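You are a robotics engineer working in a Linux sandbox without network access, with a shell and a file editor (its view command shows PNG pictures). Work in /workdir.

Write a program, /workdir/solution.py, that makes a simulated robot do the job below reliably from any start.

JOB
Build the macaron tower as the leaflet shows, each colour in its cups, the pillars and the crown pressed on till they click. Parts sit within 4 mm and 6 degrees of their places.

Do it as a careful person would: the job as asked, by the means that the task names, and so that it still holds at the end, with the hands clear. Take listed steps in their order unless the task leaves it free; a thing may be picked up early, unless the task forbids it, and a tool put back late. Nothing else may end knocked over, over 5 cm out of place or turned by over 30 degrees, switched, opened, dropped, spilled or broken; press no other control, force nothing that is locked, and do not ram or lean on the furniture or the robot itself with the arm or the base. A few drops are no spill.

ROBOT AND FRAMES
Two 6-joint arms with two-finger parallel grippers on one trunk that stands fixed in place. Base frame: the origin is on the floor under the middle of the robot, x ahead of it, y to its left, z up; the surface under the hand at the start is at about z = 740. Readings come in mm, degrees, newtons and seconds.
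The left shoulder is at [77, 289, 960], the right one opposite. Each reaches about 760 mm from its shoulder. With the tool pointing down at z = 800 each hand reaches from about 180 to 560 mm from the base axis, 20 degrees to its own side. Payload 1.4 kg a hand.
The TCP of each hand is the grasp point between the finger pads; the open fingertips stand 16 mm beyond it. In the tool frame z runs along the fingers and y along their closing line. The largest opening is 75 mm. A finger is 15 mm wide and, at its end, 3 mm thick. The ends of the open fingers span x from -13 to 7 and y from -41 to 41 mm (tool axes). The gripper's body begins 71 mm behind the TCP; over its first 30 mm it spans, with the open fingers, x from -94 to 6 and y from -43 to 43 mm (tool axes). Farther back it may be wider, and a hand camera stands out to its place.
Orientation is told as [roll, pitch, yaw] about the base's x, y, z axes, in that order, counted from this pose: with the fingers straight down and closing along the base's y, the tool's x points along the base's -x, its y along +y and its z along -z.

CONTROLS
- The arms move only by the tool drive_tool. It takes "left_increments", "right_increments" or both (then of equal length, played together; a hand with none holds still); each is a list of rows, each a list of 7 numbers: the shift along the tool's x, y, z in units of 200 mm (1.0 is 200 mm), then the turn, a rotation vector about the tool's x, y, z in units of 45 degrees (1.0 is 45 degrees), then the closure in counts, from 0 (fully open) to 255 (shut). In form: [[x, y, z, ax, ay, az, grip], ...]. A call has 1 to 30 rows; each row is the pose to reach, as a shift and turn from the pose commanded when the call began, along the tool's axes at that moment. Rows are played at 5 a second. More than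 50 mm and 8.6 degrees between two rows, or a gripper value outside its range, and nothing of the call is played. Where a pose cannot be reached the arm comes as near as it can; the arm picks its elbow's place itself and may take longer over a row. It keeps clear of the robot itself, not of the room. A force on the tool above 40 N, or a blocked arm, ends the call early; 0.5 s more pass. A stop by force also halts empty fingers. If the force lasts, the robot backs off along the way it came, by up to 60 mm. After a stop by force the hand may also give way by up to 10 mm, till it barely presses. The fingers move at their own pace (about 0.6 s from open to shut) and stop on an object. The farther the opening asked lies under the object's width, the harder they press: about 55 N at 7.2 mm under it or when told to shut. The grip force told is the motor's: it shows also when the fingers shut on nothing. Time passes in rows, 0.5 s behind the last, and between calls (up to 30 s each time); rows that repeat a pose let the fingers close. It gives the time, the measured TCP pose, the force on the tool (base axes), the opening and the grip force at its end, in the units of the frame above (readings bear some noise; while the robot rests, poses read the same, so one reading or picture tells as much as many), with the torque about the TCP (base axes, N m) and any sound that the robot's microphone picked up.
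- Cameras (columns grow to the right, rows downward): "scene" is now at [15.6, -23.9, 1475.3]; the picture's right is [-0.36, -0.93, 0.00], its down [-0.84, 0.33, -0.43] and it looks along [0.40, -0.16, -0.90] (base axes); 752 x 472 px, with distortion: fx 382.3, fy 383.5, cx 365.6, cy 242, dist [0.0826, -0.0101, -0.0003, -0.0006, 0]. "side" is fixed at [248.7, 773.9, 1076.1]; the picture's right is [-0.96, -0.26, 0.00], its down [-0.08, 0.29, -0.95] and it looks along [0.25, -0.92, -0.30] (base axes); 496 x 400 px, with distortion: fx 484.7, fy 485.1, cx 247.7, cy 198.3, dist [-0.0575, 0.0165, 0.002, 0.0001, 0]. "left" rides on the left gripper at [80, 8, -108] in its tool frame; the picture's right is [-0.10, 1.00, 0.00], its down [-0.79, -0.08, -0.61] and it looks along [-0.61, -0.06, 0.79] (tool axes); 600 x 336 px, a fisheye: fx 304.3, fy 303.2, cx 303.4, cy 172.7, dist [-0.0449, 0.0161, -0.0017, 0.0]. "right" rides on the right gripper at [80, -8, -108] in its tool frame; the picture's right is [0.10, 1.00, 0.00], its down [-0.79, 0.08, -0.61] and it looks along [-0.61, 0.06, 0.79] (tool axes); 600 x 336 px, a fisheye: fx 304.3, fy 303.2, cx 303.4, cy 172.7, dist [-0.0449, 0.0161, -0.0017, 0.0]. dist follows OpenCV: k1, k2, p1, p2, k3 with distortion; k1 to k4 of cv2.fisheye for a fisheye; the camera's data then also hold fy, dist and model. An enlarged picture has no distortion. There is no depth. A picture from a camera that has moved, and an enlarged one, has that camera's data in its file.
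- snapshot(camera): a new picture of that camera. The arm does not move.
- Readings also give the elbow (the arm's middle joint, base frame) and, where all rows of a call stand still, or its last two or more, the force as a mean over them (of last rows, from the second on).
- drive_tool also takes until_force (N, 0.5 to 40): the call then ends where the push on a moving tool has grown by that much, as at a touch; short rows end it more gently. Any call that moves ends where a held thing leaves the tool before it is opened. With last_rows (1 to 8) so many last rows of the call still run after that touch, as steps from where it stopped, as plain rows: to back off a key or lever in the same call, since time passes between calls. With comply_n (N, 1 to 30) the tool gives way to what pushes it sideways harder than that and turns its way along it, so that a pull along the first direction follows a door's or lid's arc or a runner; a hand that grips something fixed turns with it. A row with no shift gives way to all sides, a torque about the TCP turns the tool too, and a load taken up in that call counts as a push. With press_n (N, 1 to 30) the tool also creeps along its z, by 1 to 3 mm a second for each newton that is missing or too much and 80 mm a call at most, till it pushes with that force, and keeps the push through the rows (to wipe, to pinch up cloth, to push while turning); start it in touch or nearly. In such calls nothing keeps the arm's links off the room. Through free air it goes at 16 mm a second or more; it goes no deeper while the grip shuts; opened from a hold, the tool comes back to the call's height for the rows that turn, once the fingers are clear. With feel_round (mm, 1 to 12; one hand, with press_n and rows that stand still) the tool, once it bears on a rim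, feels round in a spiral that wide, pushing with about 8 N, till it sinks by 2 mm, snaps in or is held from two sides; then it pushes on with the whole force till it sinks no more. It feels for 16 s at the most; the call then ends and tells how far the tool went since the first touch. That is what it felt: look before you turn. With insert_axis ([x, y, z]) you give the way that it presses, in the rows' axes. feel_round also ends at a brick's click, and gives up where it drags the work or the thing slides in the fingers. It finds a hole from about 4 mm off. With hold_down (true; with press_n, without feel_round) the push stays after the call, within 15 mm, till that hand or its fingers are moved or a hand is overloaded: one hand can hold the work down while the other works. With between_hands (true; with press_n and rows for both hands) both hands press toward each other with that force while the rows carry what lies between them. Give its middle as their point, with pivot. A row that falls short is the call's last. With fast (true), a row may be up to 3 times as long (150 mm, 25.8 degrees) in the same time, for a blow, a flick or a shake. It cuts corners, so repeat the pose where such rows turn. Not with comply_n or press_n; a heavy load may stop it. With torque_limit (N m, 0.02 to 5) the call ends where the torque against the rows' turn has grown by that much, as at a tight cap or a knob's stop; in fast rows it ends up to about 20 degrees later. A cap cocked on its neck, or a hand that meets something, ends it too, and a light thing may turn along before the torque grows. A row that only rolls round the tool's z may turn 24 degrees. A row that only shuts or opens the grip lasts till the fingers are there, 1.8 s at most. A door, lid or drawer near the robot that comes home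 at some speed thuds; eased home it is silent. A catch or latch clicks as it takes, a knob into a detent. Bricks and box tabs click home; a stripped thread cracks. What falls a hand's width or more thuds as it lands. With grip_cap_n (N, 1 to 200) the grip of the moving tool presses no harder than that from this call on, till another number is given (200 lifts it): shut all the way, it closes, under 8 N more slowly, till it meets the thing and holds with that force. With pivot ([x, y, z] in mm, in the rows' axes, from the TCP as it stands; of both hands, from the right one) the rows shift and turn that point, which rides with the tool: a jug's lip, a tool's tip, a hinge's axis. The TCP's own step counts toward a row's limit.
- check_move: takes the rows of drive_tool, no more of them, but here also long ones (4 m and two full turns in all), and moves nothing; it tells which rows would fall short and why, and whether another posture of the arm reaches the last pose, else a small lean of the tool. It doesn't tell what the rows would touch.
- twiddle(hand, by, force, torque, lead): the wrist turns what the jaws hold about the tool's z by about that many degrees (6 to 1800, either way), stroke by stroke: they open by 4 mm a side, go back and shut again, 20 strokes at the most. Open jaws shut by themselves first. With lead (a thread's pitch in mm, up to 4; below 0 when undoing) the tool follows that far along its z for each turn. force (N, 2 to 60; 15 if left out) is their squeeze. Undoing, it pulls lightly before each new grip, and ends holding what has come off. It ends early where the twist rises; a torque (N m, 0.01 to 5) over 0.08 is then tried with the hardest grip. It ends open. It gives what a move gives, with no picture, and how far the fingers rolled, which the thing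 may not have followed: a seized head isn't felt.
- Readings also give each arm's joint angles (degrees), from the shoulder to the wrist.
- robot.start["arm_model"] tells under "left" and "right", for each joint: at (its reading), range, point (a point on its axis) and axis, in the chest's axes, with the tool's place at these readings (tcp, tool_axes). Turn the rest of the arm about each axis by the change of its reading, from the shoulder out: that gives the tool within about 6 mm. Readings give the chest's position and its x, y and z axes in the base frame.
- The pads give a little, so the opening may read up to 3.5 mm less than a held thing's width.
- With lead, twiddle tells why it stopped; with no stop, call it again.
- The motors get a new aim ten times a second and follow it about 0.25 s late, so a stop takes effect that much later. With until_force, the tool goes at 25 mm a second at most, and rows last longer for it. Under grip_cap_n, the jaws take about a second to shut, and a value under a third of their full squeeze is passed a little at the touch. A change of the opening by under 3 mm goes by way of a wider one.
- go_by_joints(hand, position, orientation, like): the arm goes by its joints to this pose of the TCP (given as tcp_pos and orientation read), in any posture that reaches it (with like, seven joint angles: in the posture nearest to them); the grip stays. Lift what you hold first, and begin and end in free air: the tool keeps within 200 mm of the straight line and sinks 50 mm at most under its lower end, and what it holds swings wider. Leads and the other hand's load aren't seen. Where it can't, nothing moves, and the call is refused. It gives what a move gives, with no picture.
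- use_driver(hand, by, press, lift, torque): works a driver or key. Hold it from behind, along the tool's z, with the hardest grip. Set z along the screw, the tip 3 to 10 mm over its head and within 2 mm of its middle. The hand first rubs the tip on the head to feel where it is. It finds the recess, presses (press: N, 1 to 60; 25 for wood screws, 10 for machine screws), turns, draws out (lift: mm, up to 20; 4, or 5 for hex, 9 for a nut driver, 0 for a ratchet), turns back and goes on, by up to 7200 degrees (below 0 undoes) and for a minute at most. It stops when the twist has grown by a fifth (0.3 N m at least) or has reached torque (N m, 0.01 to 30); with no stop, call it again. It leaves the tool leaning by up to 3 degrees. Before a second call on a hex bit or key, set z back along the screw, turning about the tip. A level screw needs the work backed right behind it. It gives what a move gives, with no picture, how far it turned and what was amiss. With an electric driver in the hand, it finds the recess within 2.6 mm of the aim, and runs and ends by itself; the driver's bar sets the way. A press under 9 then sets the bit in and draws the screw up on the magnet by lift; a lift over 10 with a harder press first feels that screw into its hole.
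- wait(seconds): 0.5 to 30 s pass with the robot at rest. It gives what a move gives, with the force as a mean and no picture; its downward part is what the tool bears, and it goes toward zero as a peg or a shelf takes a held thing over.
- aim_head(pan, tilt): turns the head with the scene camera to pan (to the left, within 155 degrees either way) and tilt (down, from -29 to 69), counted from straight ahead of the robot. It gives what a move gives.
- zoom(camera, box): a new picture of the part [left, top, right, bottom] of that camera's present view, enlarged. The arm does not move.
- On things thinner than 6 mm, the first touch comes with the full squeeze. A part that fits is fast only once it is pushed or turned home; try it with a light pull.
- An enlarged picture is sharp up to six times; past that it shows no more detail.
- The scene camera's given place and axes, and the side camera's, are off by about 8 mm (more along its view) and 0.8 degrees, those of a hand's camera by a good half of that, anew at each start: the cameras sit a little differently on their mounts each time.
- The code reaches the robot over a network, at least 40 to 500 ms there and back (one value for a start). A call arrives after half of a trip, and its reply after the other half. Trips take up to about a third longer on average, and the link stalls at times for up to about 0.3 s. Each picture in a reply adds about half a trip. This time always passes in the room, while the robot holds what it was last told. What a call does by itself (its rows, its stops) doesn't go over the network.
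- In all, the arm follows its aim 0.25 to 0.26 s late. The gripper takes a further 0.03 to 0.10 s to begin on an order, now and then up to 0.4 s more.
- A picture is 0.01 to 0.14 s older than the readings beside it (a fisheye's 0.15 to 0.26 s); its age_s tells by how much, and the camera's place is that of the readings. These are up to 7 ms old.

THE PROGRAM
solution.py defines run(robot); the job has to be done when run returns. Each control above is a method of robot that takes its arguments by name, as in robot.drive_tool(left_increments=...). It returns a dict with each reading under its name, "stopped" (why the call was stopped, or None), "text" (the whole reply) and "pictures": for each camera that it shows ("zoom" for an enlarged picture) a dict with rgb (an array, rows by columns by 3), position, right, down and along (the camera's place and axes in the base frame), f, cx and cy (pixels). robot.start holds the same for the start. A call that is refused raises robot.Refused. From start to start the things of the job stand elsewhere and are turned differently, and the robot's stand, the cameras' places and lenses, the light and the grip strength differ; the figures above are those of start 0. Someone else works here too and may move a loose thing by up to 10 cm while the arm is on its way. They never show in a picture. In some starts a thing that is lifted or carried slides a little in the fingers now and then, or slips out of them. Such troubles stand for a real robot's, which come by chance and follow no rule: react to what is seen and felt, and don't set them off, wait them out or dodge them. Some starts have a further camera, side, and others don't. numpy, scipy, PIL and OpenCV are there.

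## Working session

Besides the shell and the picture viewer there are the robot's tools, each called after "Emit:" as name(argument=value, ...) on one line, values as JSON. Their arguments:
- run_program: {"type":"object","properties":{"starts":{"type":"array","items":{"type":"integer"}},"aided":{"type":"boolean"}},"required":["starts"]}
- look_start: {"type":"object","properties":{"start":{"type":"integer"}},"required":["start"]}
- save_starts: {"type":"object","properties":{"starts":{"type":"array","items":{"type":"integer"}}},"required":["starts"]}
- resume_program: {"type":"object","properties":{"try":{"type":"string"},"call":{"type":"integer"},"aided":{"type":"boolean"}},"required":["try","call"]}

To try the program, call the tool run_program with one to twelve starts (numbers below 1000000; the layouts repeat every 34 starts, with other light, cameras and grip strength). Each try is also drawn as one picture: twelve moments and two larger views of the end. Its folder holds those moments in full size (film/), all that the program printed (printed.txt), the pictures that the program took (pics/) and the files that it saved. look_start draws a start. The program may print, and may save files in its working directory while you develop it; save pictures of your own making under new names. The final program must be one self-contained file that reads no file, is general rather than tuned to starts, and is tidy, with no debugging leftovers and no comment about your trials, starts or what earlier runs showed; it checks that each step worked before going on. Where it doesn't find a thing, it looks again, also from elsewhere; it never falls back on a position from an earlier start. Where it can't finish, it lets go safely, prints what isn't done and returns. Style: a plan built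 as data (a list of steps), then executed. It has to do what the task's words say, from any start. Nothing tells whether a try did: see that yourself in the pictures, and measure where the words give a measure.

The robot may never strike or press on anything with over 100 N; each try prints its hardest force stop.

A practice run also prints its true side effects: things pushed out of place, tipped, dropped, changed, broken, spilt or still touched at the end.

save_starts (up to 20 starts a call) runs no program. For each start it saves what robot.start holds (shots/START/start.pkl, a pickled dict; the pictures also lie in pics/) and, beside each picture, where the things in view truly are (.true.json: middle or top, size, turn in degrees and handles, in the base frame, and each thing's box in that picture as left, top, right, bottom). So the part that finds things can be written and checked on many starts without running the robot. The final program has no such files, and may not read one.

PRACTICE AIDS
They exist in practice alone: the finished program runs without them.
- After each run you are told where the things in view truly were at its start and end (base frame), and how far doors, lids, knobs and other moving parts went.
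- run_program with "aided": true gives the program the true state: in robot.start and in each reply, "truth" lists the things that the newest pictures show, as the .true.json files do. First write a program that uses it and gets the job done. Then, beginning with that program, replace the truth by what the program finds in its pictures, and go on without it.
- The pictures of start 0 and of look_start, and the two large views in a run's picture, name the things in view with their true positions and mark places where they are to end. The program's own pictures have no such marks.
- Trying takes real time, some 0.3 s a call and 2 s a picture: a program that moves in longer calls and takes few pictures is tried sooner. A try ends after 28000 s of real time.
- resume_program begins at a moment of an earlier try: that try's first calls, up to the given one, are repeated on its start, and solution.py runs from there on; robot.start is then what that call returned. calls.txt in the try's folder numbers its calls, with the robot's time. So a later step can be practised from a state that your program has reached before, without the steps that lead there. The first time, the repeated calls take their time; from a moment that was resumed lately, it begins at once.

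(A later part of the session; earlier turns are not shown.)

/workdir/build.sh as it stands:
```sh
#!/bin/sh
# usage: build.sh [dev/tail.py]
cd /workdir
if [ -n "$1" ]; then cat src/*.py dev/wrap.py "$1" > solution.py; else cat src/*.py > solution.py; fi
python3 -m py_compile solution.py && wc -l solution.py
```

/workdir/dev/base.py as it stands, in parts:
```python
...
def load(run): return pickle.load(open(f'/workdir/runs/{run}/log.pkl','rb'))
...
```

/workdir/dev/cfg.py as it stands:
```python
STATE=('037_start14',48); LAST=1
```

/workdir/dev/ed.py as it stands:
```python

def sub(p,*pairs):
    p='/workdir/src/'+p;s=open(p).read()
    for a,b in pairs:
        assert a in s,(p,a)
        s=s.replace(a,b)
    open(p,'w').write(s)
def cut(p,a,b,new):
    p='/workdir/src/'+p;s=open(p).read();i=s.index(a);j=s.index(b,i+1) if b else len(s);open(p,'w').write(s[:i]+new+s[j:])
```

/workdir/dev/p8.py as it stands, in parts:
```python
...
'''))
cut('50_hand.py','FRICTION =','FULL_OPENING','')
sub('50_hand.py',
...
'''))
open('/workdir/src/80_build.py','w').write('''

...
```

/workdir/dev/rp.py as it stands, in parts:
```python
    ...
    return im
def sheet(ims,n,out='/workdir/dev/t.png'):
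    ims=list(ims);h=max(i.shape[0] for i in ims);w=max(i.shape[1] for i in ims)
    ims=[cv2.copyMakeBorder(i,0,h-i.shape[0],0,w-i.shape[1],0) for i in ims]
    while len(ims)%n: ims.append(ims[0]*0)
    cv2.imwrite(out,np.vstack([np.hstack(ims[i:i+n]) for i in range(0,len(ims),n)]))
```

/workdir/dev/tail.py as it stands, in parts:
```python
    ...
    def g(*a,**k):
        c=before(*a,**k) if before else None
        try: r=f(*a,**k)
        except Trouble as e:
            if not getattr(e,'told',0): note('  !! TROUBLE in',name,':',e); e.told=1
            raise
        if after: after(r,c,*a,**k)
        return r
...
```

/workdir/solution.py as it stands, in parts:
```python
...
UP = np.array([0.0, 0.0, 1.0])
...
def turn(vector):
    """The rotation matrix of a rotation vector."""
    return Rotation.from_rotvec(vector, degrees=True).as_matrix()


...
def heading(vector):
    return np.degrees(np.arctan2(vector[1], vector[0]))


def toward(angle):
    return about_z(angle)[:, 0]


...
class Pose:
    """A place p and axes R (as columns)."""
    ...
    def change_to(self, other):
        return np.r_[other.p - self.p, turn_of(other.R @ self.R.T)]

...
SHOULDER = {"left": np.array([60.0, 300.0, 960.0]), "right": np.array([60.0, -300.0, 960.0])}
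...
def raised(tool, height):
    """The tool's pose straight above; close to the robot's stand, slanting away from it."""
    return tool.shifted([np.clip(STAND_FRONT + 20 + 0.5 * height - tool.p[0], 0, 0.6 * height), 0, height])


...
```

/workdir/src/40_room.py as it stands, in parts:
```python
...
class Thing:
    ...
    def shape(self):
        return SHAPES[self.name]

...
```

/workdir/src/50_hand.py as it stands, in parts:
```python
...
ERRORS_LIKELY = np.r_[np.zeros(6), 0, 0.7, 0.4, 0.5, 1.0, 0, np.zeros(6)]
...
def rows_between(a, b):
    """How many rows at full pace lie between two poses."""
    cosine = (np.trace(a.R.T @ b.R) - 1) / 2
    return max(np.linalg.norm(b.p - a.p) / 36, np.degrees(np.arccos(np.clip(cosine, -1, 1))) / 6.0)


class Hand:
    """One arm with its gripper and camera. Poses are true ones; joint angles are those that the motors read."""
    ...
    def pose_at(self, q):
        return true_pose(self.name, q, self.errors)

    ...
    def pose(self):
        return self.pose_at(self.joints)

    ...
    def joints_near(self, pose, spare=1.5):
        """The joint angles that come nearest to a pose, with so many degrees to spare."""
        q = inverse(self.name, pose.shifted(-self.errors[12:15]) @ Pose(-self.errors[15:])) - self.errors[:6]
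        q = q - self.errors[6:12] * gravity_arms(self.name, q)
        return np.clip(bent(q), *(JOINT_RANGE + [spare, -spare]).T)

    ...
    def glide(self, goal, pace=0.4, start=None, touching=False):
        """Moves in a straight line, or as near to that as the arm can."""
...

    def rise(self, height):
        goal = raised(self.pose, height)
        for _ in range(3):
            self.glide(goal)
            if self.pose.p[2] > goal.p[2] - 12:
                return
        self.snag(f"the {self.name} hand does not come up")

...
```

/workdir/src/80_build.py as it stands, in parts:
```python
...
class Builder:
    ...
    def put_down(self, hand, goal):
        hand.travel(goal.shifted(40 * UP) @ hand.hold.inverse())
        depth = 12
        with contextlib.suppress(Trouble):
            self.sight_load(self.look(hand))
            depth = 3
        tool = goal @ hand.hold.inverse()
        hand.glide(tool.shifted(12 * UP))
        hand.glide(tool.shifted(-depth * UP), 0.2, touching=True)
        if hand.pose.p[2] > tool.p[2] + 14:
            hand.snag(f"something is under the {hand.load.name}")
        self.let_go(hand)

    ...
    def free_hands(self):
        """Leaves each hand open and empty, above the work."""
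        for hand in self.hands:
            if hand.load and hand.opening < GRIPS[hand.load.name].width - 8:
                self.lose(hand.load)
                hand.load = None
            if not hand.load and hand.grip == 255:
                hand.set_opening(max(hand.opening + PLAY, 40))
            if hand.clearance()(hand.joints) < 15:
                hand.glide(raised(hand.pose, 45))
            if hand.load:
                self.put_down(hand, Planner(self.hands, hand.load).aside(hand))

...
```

```bash
cd /workdir/dev; : > cfg.py; cat > x.py <<'EOF'
from ed import *
sub('50_hand.py',
('''    def rise(self, height):
        goal = raised(self.pose, height)
        for _ in range(3):
''','''    def leaned_into_reach(self, pose):
        """A pose, leaned away from the shoulder if the wrist cannot get there otherwise."""
        axis = np.cross(toward(heading(pose.p - SHOULDER[self.name])), UP)
        poses = [Pose(pose.p, turn(lean * axis) @ pose.R) for lean in range(0, 21, 2)]
        return next((leaned for leaned in poses if rows_between(self.pose_at(self.joints_near(leaned)), leaned) < 0.25),
                    pose)

    def rise(self, height):
        goal = self.leaned_into_reach(raised(self.pose, height))
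        for _ in range(3):
'''))
sub('80_build.py',
('''                hand.glide(raised(hand.pose, 45))
''','''                with contextlib.suppress(Trouble):
                    hand.rise(45)
'''))
EOF
python3 x.py; cd ..; ./build.sh; cat > dev/c.py <<'EOF'
import sys; sys.path.insert(0,'/workdir')
from solution import *
np.set_printoptions(precision=1,suppress=True)
h=Hand.__new__(Hand); h.name='right'; h.errors=ERRORS_LIKELY
for q in ([-8.3,45.3,59.4,81.6,89.3,4.7],[-8.3,45.3,59.4,86,89.3,4.7],[-8.3,45.3,59.4,86,70,80],[20,75,30,30,90,0],[20,80,26,20,90,0],[20,80,26,10,90,90]):
    q=np.array(q,float); p=h.pose_at(q); g=raised(p,45); l=h.leaned_into_reach(g); print(p.p, g.change_to(l), h.joints_near(l), rows_between(h.pose_at(h.joints_near(g)),g), rows_between(h.pose_at(h.joints_near(l)),l))
EOF
python3 dev/c.py; cat src/60_survey.py
```

```text
2124 solution.py
[ 445.  -350.5  903. ] [ 0.   0.   0.  -0.5 -4.  -0. ] [-8.3 40.8 55.9 85.6 89.2  4.7] 1.0066943961595014 0.0010336113433207918
[ 427.7 -348.   909.3] [ 0.   0.   0.  -0.8 -5.9 -0. ] [-8.3 38.5 58.9 86.5 89.2  4.7] 1.7323706160740215 0.12247301735116804
[ 480.8 -263.6  925.9] [ 0.   0.   0.   0.5 -6.  -0. ] [-8.7 39.2 59.2 86.5 68.7 79.3] 1.7327578854831078 0.022342989660889125
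[681.7 -73.7 810.6] [0. 0. 0. 0. 0. 0.] [20.  72.5 25.  37.5 90.   0. ] 0.11245457721234556 0.11245457721234556
[714.2 -61.9 806.7] [0. 0. 0. 0. 0. 0.] [20.  75.5 25.  25.5 90.  -0. ] 0.10975713569633198 0.10975713569633198
[745.4  -3.7 876.7] [0. 0. 0. 0. 0. 0.] [20.  75.5 25.  15.5 90.  90. ] 0.10924857198749312 0.10924857198749312
# ---------------------------------------------------------------------------------------------- the survey

FINGER_BOX = [170, 60, 430, 320]
ROLLS = (0, 45, -45, 90, -90)
FIRST_LOOKS = ((250, -230, 1010, 0, 0), (300, -330, 1030, -10, 15), (230, -100, 1020, -20, 5),
               (270, -280, 1070, 0, 5), (280, -160, 1060, 15, 15))
SURVEY = {"right": ((310, -20), (330, -520), (560, -620)), "left": ((600, 90), (330, 100), (340, 290), (600, 290))}
SEARCH = {"right": ((330, -20), (330, -250), (330, -520), (560, -620), (520, -350), (540, -60)),
          "left": ((330, 100), (600, 90), (340, 290), (600, 290))}


def colour_cast(view):
    """How far the camera shifts tints: the shift at which there is much both of the table's and of white."""
    samples, bins = tints(view.rgb[(view.value > 50) & (view.hand_mask == 0)]), np.linspace(-0.2, 0.2, 81)
    table, white = (cv2.GaussianBlur(np.histogram2d(*(samples - TINT[name]).T, (bins, bins))[0], (0, 0), 5)
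                    for name in ("table", "white"))
    cast = bins[list(np.unravel_index(np.argmax(table * np.sqrt(white)), table.shape))]
    offsets = samples - TINT["table"]
    return np.median(offsets[np.linalg.norm(offsets - cast, axis=1) < 0.07], axis=0)


def sight_base(view):
    for guess in plate_guesses(view, "base", view.hand_mask):
        fit = fit_part(view, "base", guess, [30, 30, 30, 9, 9, 9], reach=5.0)
        if fit.share > 0.7 and fit.count > 180:
            return fit
    return None


def sightings_of(room, views):
    """Each thing's place in each view that shows it well."""
    for view, thing in itertools.product(views, room.things):
        if view.shows(thing.pose.p):
            spread = [30, 30, 30, 9, 9, 9] if thing.shape.colour == "white" else [30, 30, 30, 1, 1, 1]
            fit = sight(room, view, thing, spread, 8.0)
            if fit.share > 0.7 and fit.count > (120 if thing.shape.colour == "white" else 32):
                yield view, thing, fit


def calibrate(room, sightings, views):
    """Fits the arms' errors and the things' places so that all sightings agree and show things standing level."""
    hands = list({view.hand.name: view.hand for view, _, _ in sightings}.values())
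    things = list({id(thing): thing for _, thing, _ in sightings}.values())
    size = len(ERRORS_LIKELY)
    data = []
    for view, thing, fit in sightings:
        white = thing.shape.colour == "white"
        floor = [0.7, 0.7, 0.7, 0.2, 0.2, 0.15] if white else [1, 1, 1, 2, 2, 90]
        doubt = np.linalg.inv(fit.information + 1e-4 * np.eye(6)) + np.diag(floor) ** 2
        depth_doubt = (0.004 if white else 0.03) * (fit.pose.p - view.camera.p)
        doubt[:3, :3] += np.outer(depth_doubt, depth_doubt)
        data.append((view, thing, view.tool.inverse() @ fit.pose, np.linalg.inv(np.linalg.cholesky(doubt))))
    for width in (30, 6, 3, 3):
        slopes = {}
        for view in views:
            view.place()
            nudged = (true_pose(view.hand.name, view.joints, view.hand.errors + way) for way in 0.01 * np.eye(size))
            slopes[id(view)] = np.array([view.tool.change_to(pose) for pose in nudged]).T / 0.01
        spread = np.r_[np.tile(ERRORS_SPREAD, len(hands)), np.tile([100, 100, 100, 100], len(things))]
        spread[size * len(hands) + 2::4] = [1.5 if thing.name in FLAVOURS else 0.3 for thing in things]
        matrix = [np.diag(1 / spread)]
        misses = [np.r_[np.concatenate([ERRORS_LIKELY - hand.errors for hand in hands]),
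                        np.ravel([[0, 0, room.ground(t.pose.p) - t.pose.p[2], 0] for t in things])] / spread]
        for view, thing, relative, weight in data:
            pose, slope = view.tool @ relative, slopes[id(view)]
            yaw = pose.yaw - wrap(pose.yaw - thing.pose.yaw, 360 / max(len(thing.shape.cups), 1))
            miss = weight @ pose.change_to(Pose(thing.pose.p, about_z(yaw)))
            row = np.zeros((6, len(spread)))
            first = size * hands.index(view.hand)
            row[:, first:first + size] = slope
            row[:3, first:first + size] += np.cross(np.radians(slope[3:].T), pose.p - view.tool.p).T
            row[[0, 1, 2, 5], size * len(hands) + 4 * things.index(thing) + np.arange(4)] = -1
            trust = (1 + miss @ miss / width ** 2) ** -0.5
            matrix.append(trust * weight @ row)
            misses.append(trust * miss)
        change = np.linalg.lstsq(np.vstack(matrix), np.concatenate(misses), rcond=None)[0]
        for index, hand in enumerate(hands):
            hand.errors = hand.errors + change[size * index:size * (index + 1)]
        for thing, (x, y, z, yaw) in zip(things, change[size * len(hands):].reshape(-1, 4)):
            thing.pose = thing.pose.nudged([x, y, z, 0, 0, yaw])
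    for view in views:
        view.place()


def viewpoints(hand, point, distances, rolls=(0,), pitches=(0, 12, 25), margin=30):
    """Free poses from which the hand sees a point, with their joint angles."""
    bearing, clear = heading(point - SHOULDER[hand.name]), hand.clearance()
    for distance, pitch, roll, swing in itertools.product(distances, pitches, rolls, (0, 25, -25)):
        pose = hand.pose_to_see(point, distance, tool_axes(bearing + swing, pitch, roll))
        q = hand.joints_for(pose, 8.0)
        if (q is not None and q[2] > 35 and pose.p[0] > 190 and hand.room.is_in_sight(pose.at(hand.mount.p), point)
                and clear(q) > margin):
            yield pose, q


def look_at(hand, point, distances=(380, 320, 450, 540), rolls=ROLLS):
    """Takes a picture of a point from wherever the hand can get to; None where it cannot."""
    for roll in rolls:
        for pose, _ in viewpoints(hand, point, distances, (roll,)):
            hand.travel(pose)
            return hand.look()
    return None


def prepare(hand, sightings, views):
    """Calibrates a hand's camera and, by sightings of the base, its arm."""
    room = hand.room
    if room.things:
        poses = [pose for pose, _ in viewpoints(hand, room.one("base").pose.p, (400, 460, 540), pitches=(15, 30, 40))]
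    else:
        poses = [Pose([x, y, z], tool_axes(bearing, pitch)) for x, y, z, bearing, pitch in FIRST_LOOKS]
    for pose in poses[:6]:
        hand.travel(pose)
        hand.mount, error = fit_mount(hand.look(FINGER_BOX), nominal_mount(hand.name))
        view = hand.look()
        hand.cast = colour_cast(view)
        fit = error < 2 and sight_base(view)
        if fit:
            views.append(view)
            break
    else:
        raise Trouble(f"the {hand.name} camera does not show both its fingers and the base")
    if not room.things:
        room.things.append(Thing("base", Pose([*fit.pose.p[:2], TABLE], about_z(fit.pose.yaw))))
        room.leaflet = Pose([fit.pose.p[0] + 90, 0, TABLE])
    base = room.one("base")
    sightings.append((view, base, fit))
    calibrate(room, sightings, views)
    options = list(viewpoints(hand, base.pose.p, (260, 330, 400, 480), (-85, -45, 0, 45, 85), (-12, 5, 22, 38)))
    visited = [view.joints]
    for _ in range(min(len(options), 5)):
        visited.append(max((q for _, q in options), key=lambda q: min(
            np.linalg.norm((q - other) * [1.5, 1, 1, 1, 1.5, 0.4]) for other in visited)))
    for q in sorted(visited[1:], key=lambda q: q[5]):
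        hand.follow(hand.route(q))
        views.append(hand.look())
        fit = sight_base(views[-1])
        if fit:
            sightings.append((views[-1], base, fit))
    calibrate(room, sightings, views)


def map_out(room, views):
    """Finds everything that the views show. The things found refine the calibration, and with that the small
    ones are sought afresh. Tells whether the furniture was found."""
    for _ in range(3):
        find_furniture(room, views)
        room.things = [thing for thing in room.things if thing.shape.colour == "white"]
        find_missing(room, views)
        calibrate(room, list(sightings_of(room, views)), views)
    return find_furniture(room, views)


def overview(hand, places):
    views = [look_at(hand, np.array([x, y, TABLE])) for x, y in places[hand.name]]
    hand.park()
    return list(filter(None, views))


def survey(room, right, left):
    """Calibrates both hands and finds everything on the table."""
    sightings, views = [], []
    left.park()
    for hand in right, left:
        prepare(hand, sightings, views)
        views += overview(hand, SURVEY)
    if not (map_out(room, views) or map_out(room, views + overview(right, SEARCH) + overview(left, SEARCH))):
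        raise Trouble("the tray and the leaflet are not to be made out")
    room.unexplored_top = TABLE
```

```bash
cd /workdir; cat > dev/ends.py <<'EOF'
import sys,glob,cv2,numpy as np,os
runs=sorted(glob.glob(f'/workdir/runs/{sys.argv[1]}_start*'),key=lambda s:int(s.split('start')[1]))
tiles=[]
for r in runs:
    f=sorted(glob.glob(r+'/film/*.png'))[-1]; im=cv2.imread(f)
    if not tiles: print(im.shape)
    h,w=im.shape[:2]; c=im[int(h*.08):int(h*.78),int(w*.2):int(w*.7)]; c=cv2.resize(c,(480,int(480*c.shape[0]/c.shape[1])),interpolation=cv2.INTER_CUBIC)
    cv2.putText(c,os.path.basename(r),(4,18),0,.6,(0,255,255),2); tiles.append(c)
while len(tiles)%4: tiles.append(tiles[0]*0)
cv2.imwrite('/workdir/dev/t.png',np.vstack([np.hstack(tiles[i:i+4]) for i in range(0,len(tiles),4)]))
tiles=[]
for r in runs:
    f=sorted(glob.glob(r+'/pics/*_right.png'))[-1]; c=cv2.imread(f)[:, 60:540]
    cv2.putText(c:=c.copy(),os.path.basename(r),(4,18),0,.6,(0,255,255),2); tiles.append(c)
while len(tiles)%4: tiles.append(tiles[0]*0)
cv2.imwrite('/workdir/dev/t2.png',np.vstack([np.hstack(tiles[i:i+4]) for i in range(0,len(tiles),4)]))
EOF
python3 dev/ends.py 042
```

```text
(400, 640, 3)
```

View /workdir/dev/t.png

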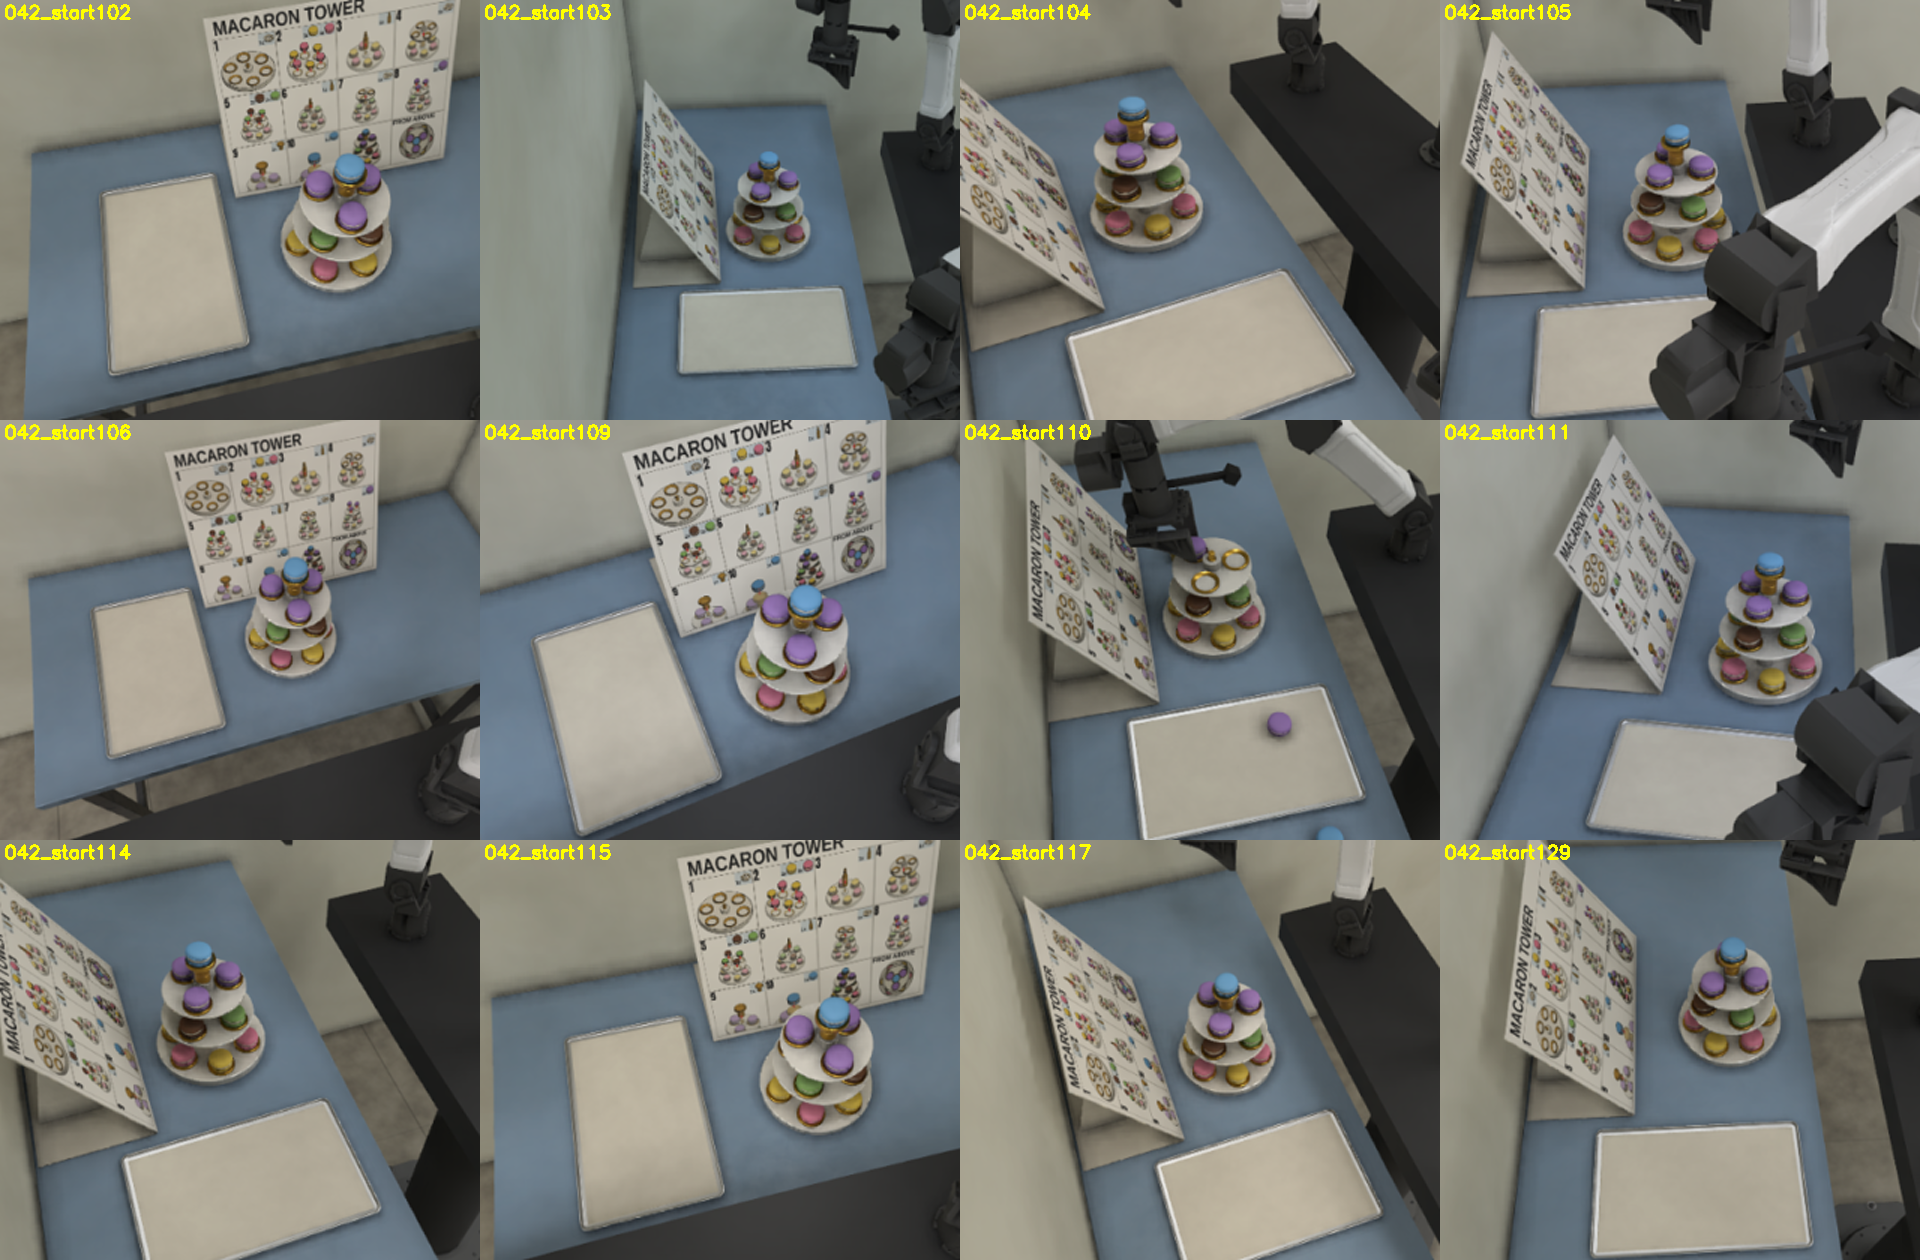

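View /workdir/dev/t2.png

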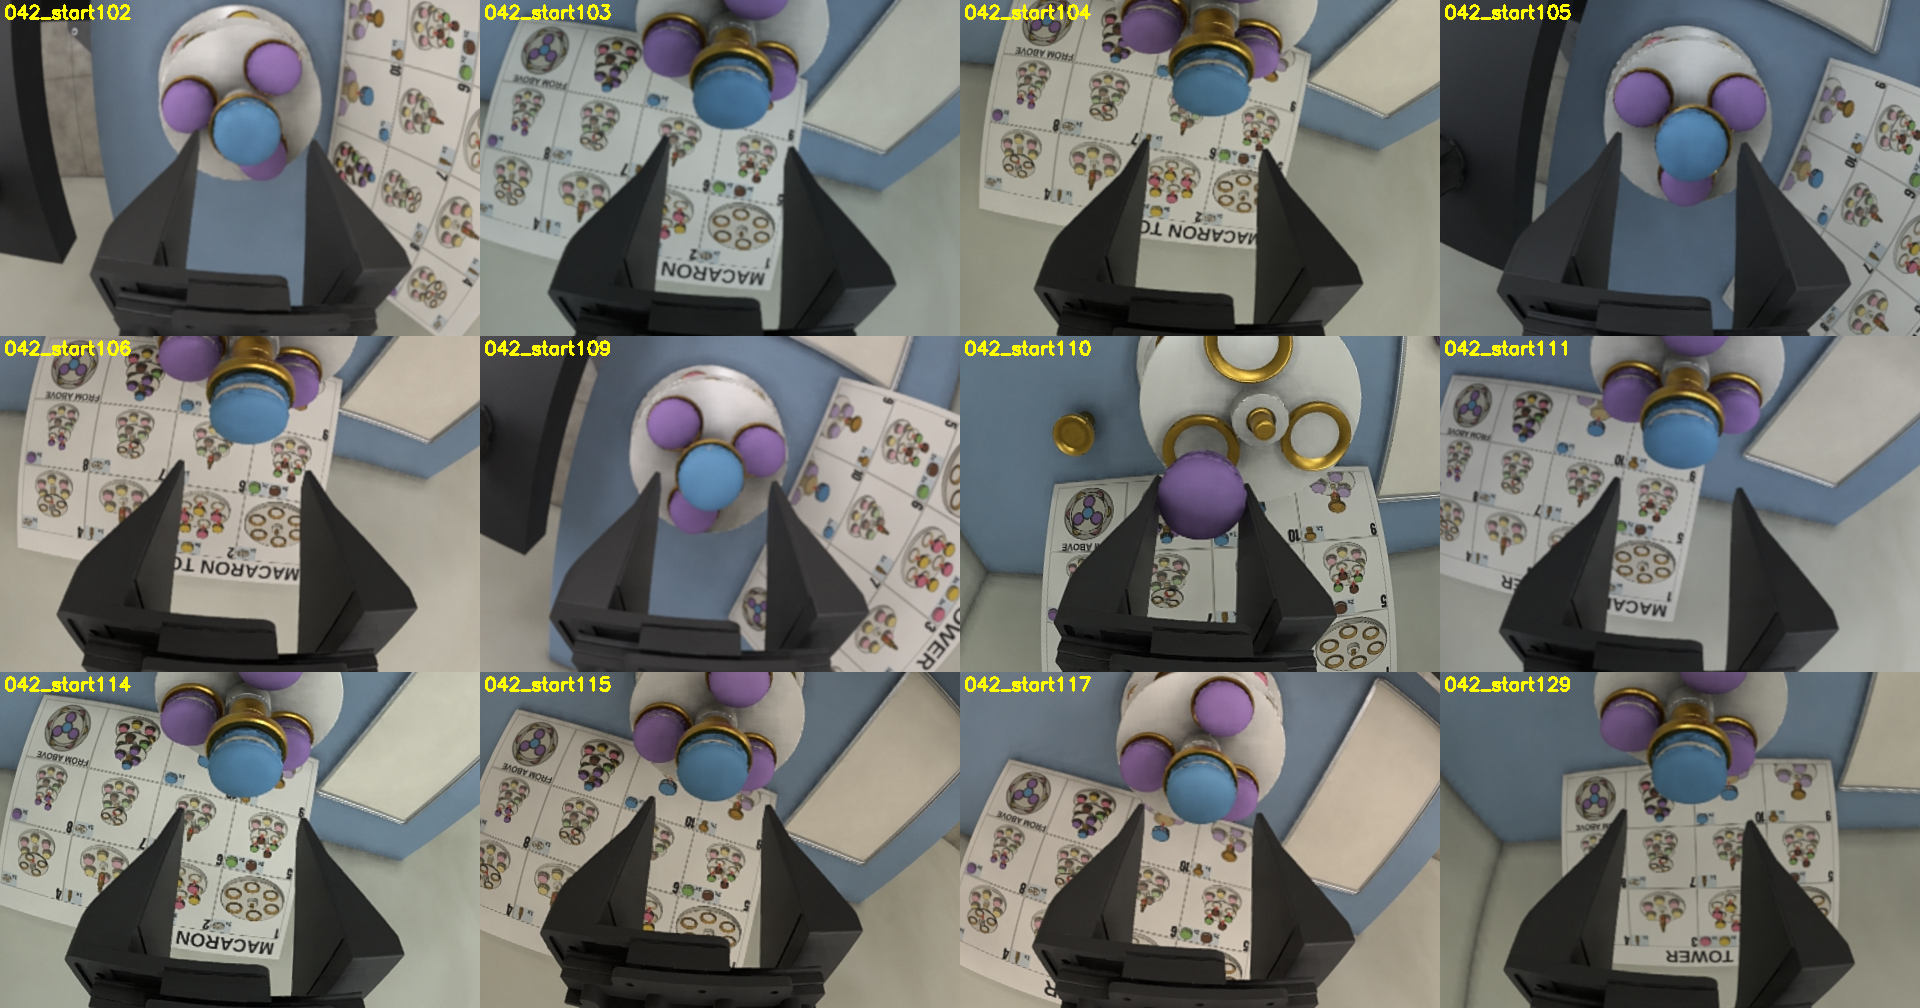

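```bash
cd /workdir; python3 - <<'EOF'
import json,glob
out=[]
for n in range(34):
    for f in glob.glob(f'shots/{n}/pics/*.true.json'):
        t=json.load(open(f)); t=t if isinstance(t,list) else t.get('things',t)
        b=[x for x in t if 'base' in json.dumps(x)[:60]]
        if b: out.append((n,{k:v for k,v in b[0].items() if k in('middle','turn','turned','turn_deg')})); break
print(out)
EOF
./build.sh dev/full.py
```

```text
[(0, {}), (1, {}), (2, {}), (3, {}), (4, {}), (5, {}), (6, {}), (7, {}), (8, {}), (9, {}), (10, {}), (11, {}), (12, {}), (13, {}), (14, {}), (15, {}), (16, {}), (17, {}), (18, {}), (19, {}), (20, {}), (21, {}), (22, {}), (23, {}), (24, {}), (25, {}), (26, {}), (27, {}), (28, {}), (29, {}), (30, {}), (31, {}), (32, {}), (33, {})]
2239 solution.py
```

```bash
cd /workdir; python3 - <<'EOF'
import json,glob
out=[]
for n in range(34):
    for f in glob.glob(f'shots/{n}/pics/*.true.json'):
        t=json.load(open(f)); t=t if isinstance(t,list) else t.get('things',t)
        b=[x for x in t if 'base' in json.dumps(x)[:60]]
        if b: 
            if n==0: print(b[0])
            out.append((n,[v for k,v in b[0].items() if 'turn' in k or 'yaw' in k])); break
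print(out)
EOF
```

```text
{'name': 'tower base', 'centre': [411.0, -205.0, 762.0], 'size': [198.0, 198.0, 44.0], 'yaw': -93.0, 'tilt': 0, 'foot_top_z': [740.0, 784.0], 'box': [249, 184, 342, 222]}
[(0, [-93.0]), (1, [-90.0]), (2, [90.0]), (3, [133.0]), (4, [-96.0]), (5, [-96.0]), (6, [-84.0]), (7, [-177.0]), (8, [-86.0]), (9, [-17.0]), (10, [-84.0]), (11, [-91.0]), (12, [-90.0]), (13, [-85.0]), (14, [-92.0]), (15, [-90.0]), (16, [-172.0]), (17, [-90.0]), (18, [-112.0]), (19, [-90.0]), (20, [-90.0]), (21, [-89.0]), (22, [-92.0]), (23, [172.0]), (24, [-89.0]), (25, [-11.0]), (26, [-90.0]), (27, [-176.0]), (28, [-90.0]), (29, [-90.0]), (30, [-93.0]), (31, [179.0]), (32, [-87.0]), (33, [4.0])]
```

Emit:
look_start(start=3)

```text
t: 0.0
left_tcp_pos: [308.2, 126.7, 962.0]
left_orientation: [-0.7, -0.2, -0.2]
left_contact_force: [0.1, -0.1, 0.0]
left_torque: [-0.02, 0.0, 0.01]
left_grip_width: 75.1
left_grasp_force: 0.0
left_joint angles: [30.4, 14.4, 0.0, 92.4, 72.7, 89.5, 30.3]
left_elbow: [136.5, 256.2, 1214.2]
right_tcp_pos: [303.7, -134.5, 986.8]
right_orientation: [0.4, 0.2, 0.3]
right_contact_force: [0.3, 0.4, 0.6]
right_torque: [-0.02, -0.02, -0.01]
right_grip_width: 74.9
right_grasp_force: 0.1
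right_joint angles: [29.7, 13.1, 0.0, 88.4, 78.4, 89.5, 29.4]
right_elbow: [130.0, -258.3, 1217.1]
chest position: [0.0, 0.1, 959.9]
chest axes: [[1.0, -0.0004, 0.0], [0.0004, 1.0, 0.0], [0.0, 0.0, 1.0]]
head pan, tilt: [-7.1, 63.7]
pictures: runs/044_start3/pics/000_scene.png, runs/044_start3/pics/000_right.png, runs/044_start3/pics/000_left.png, runs/044_start3/pics/000_side.png
```

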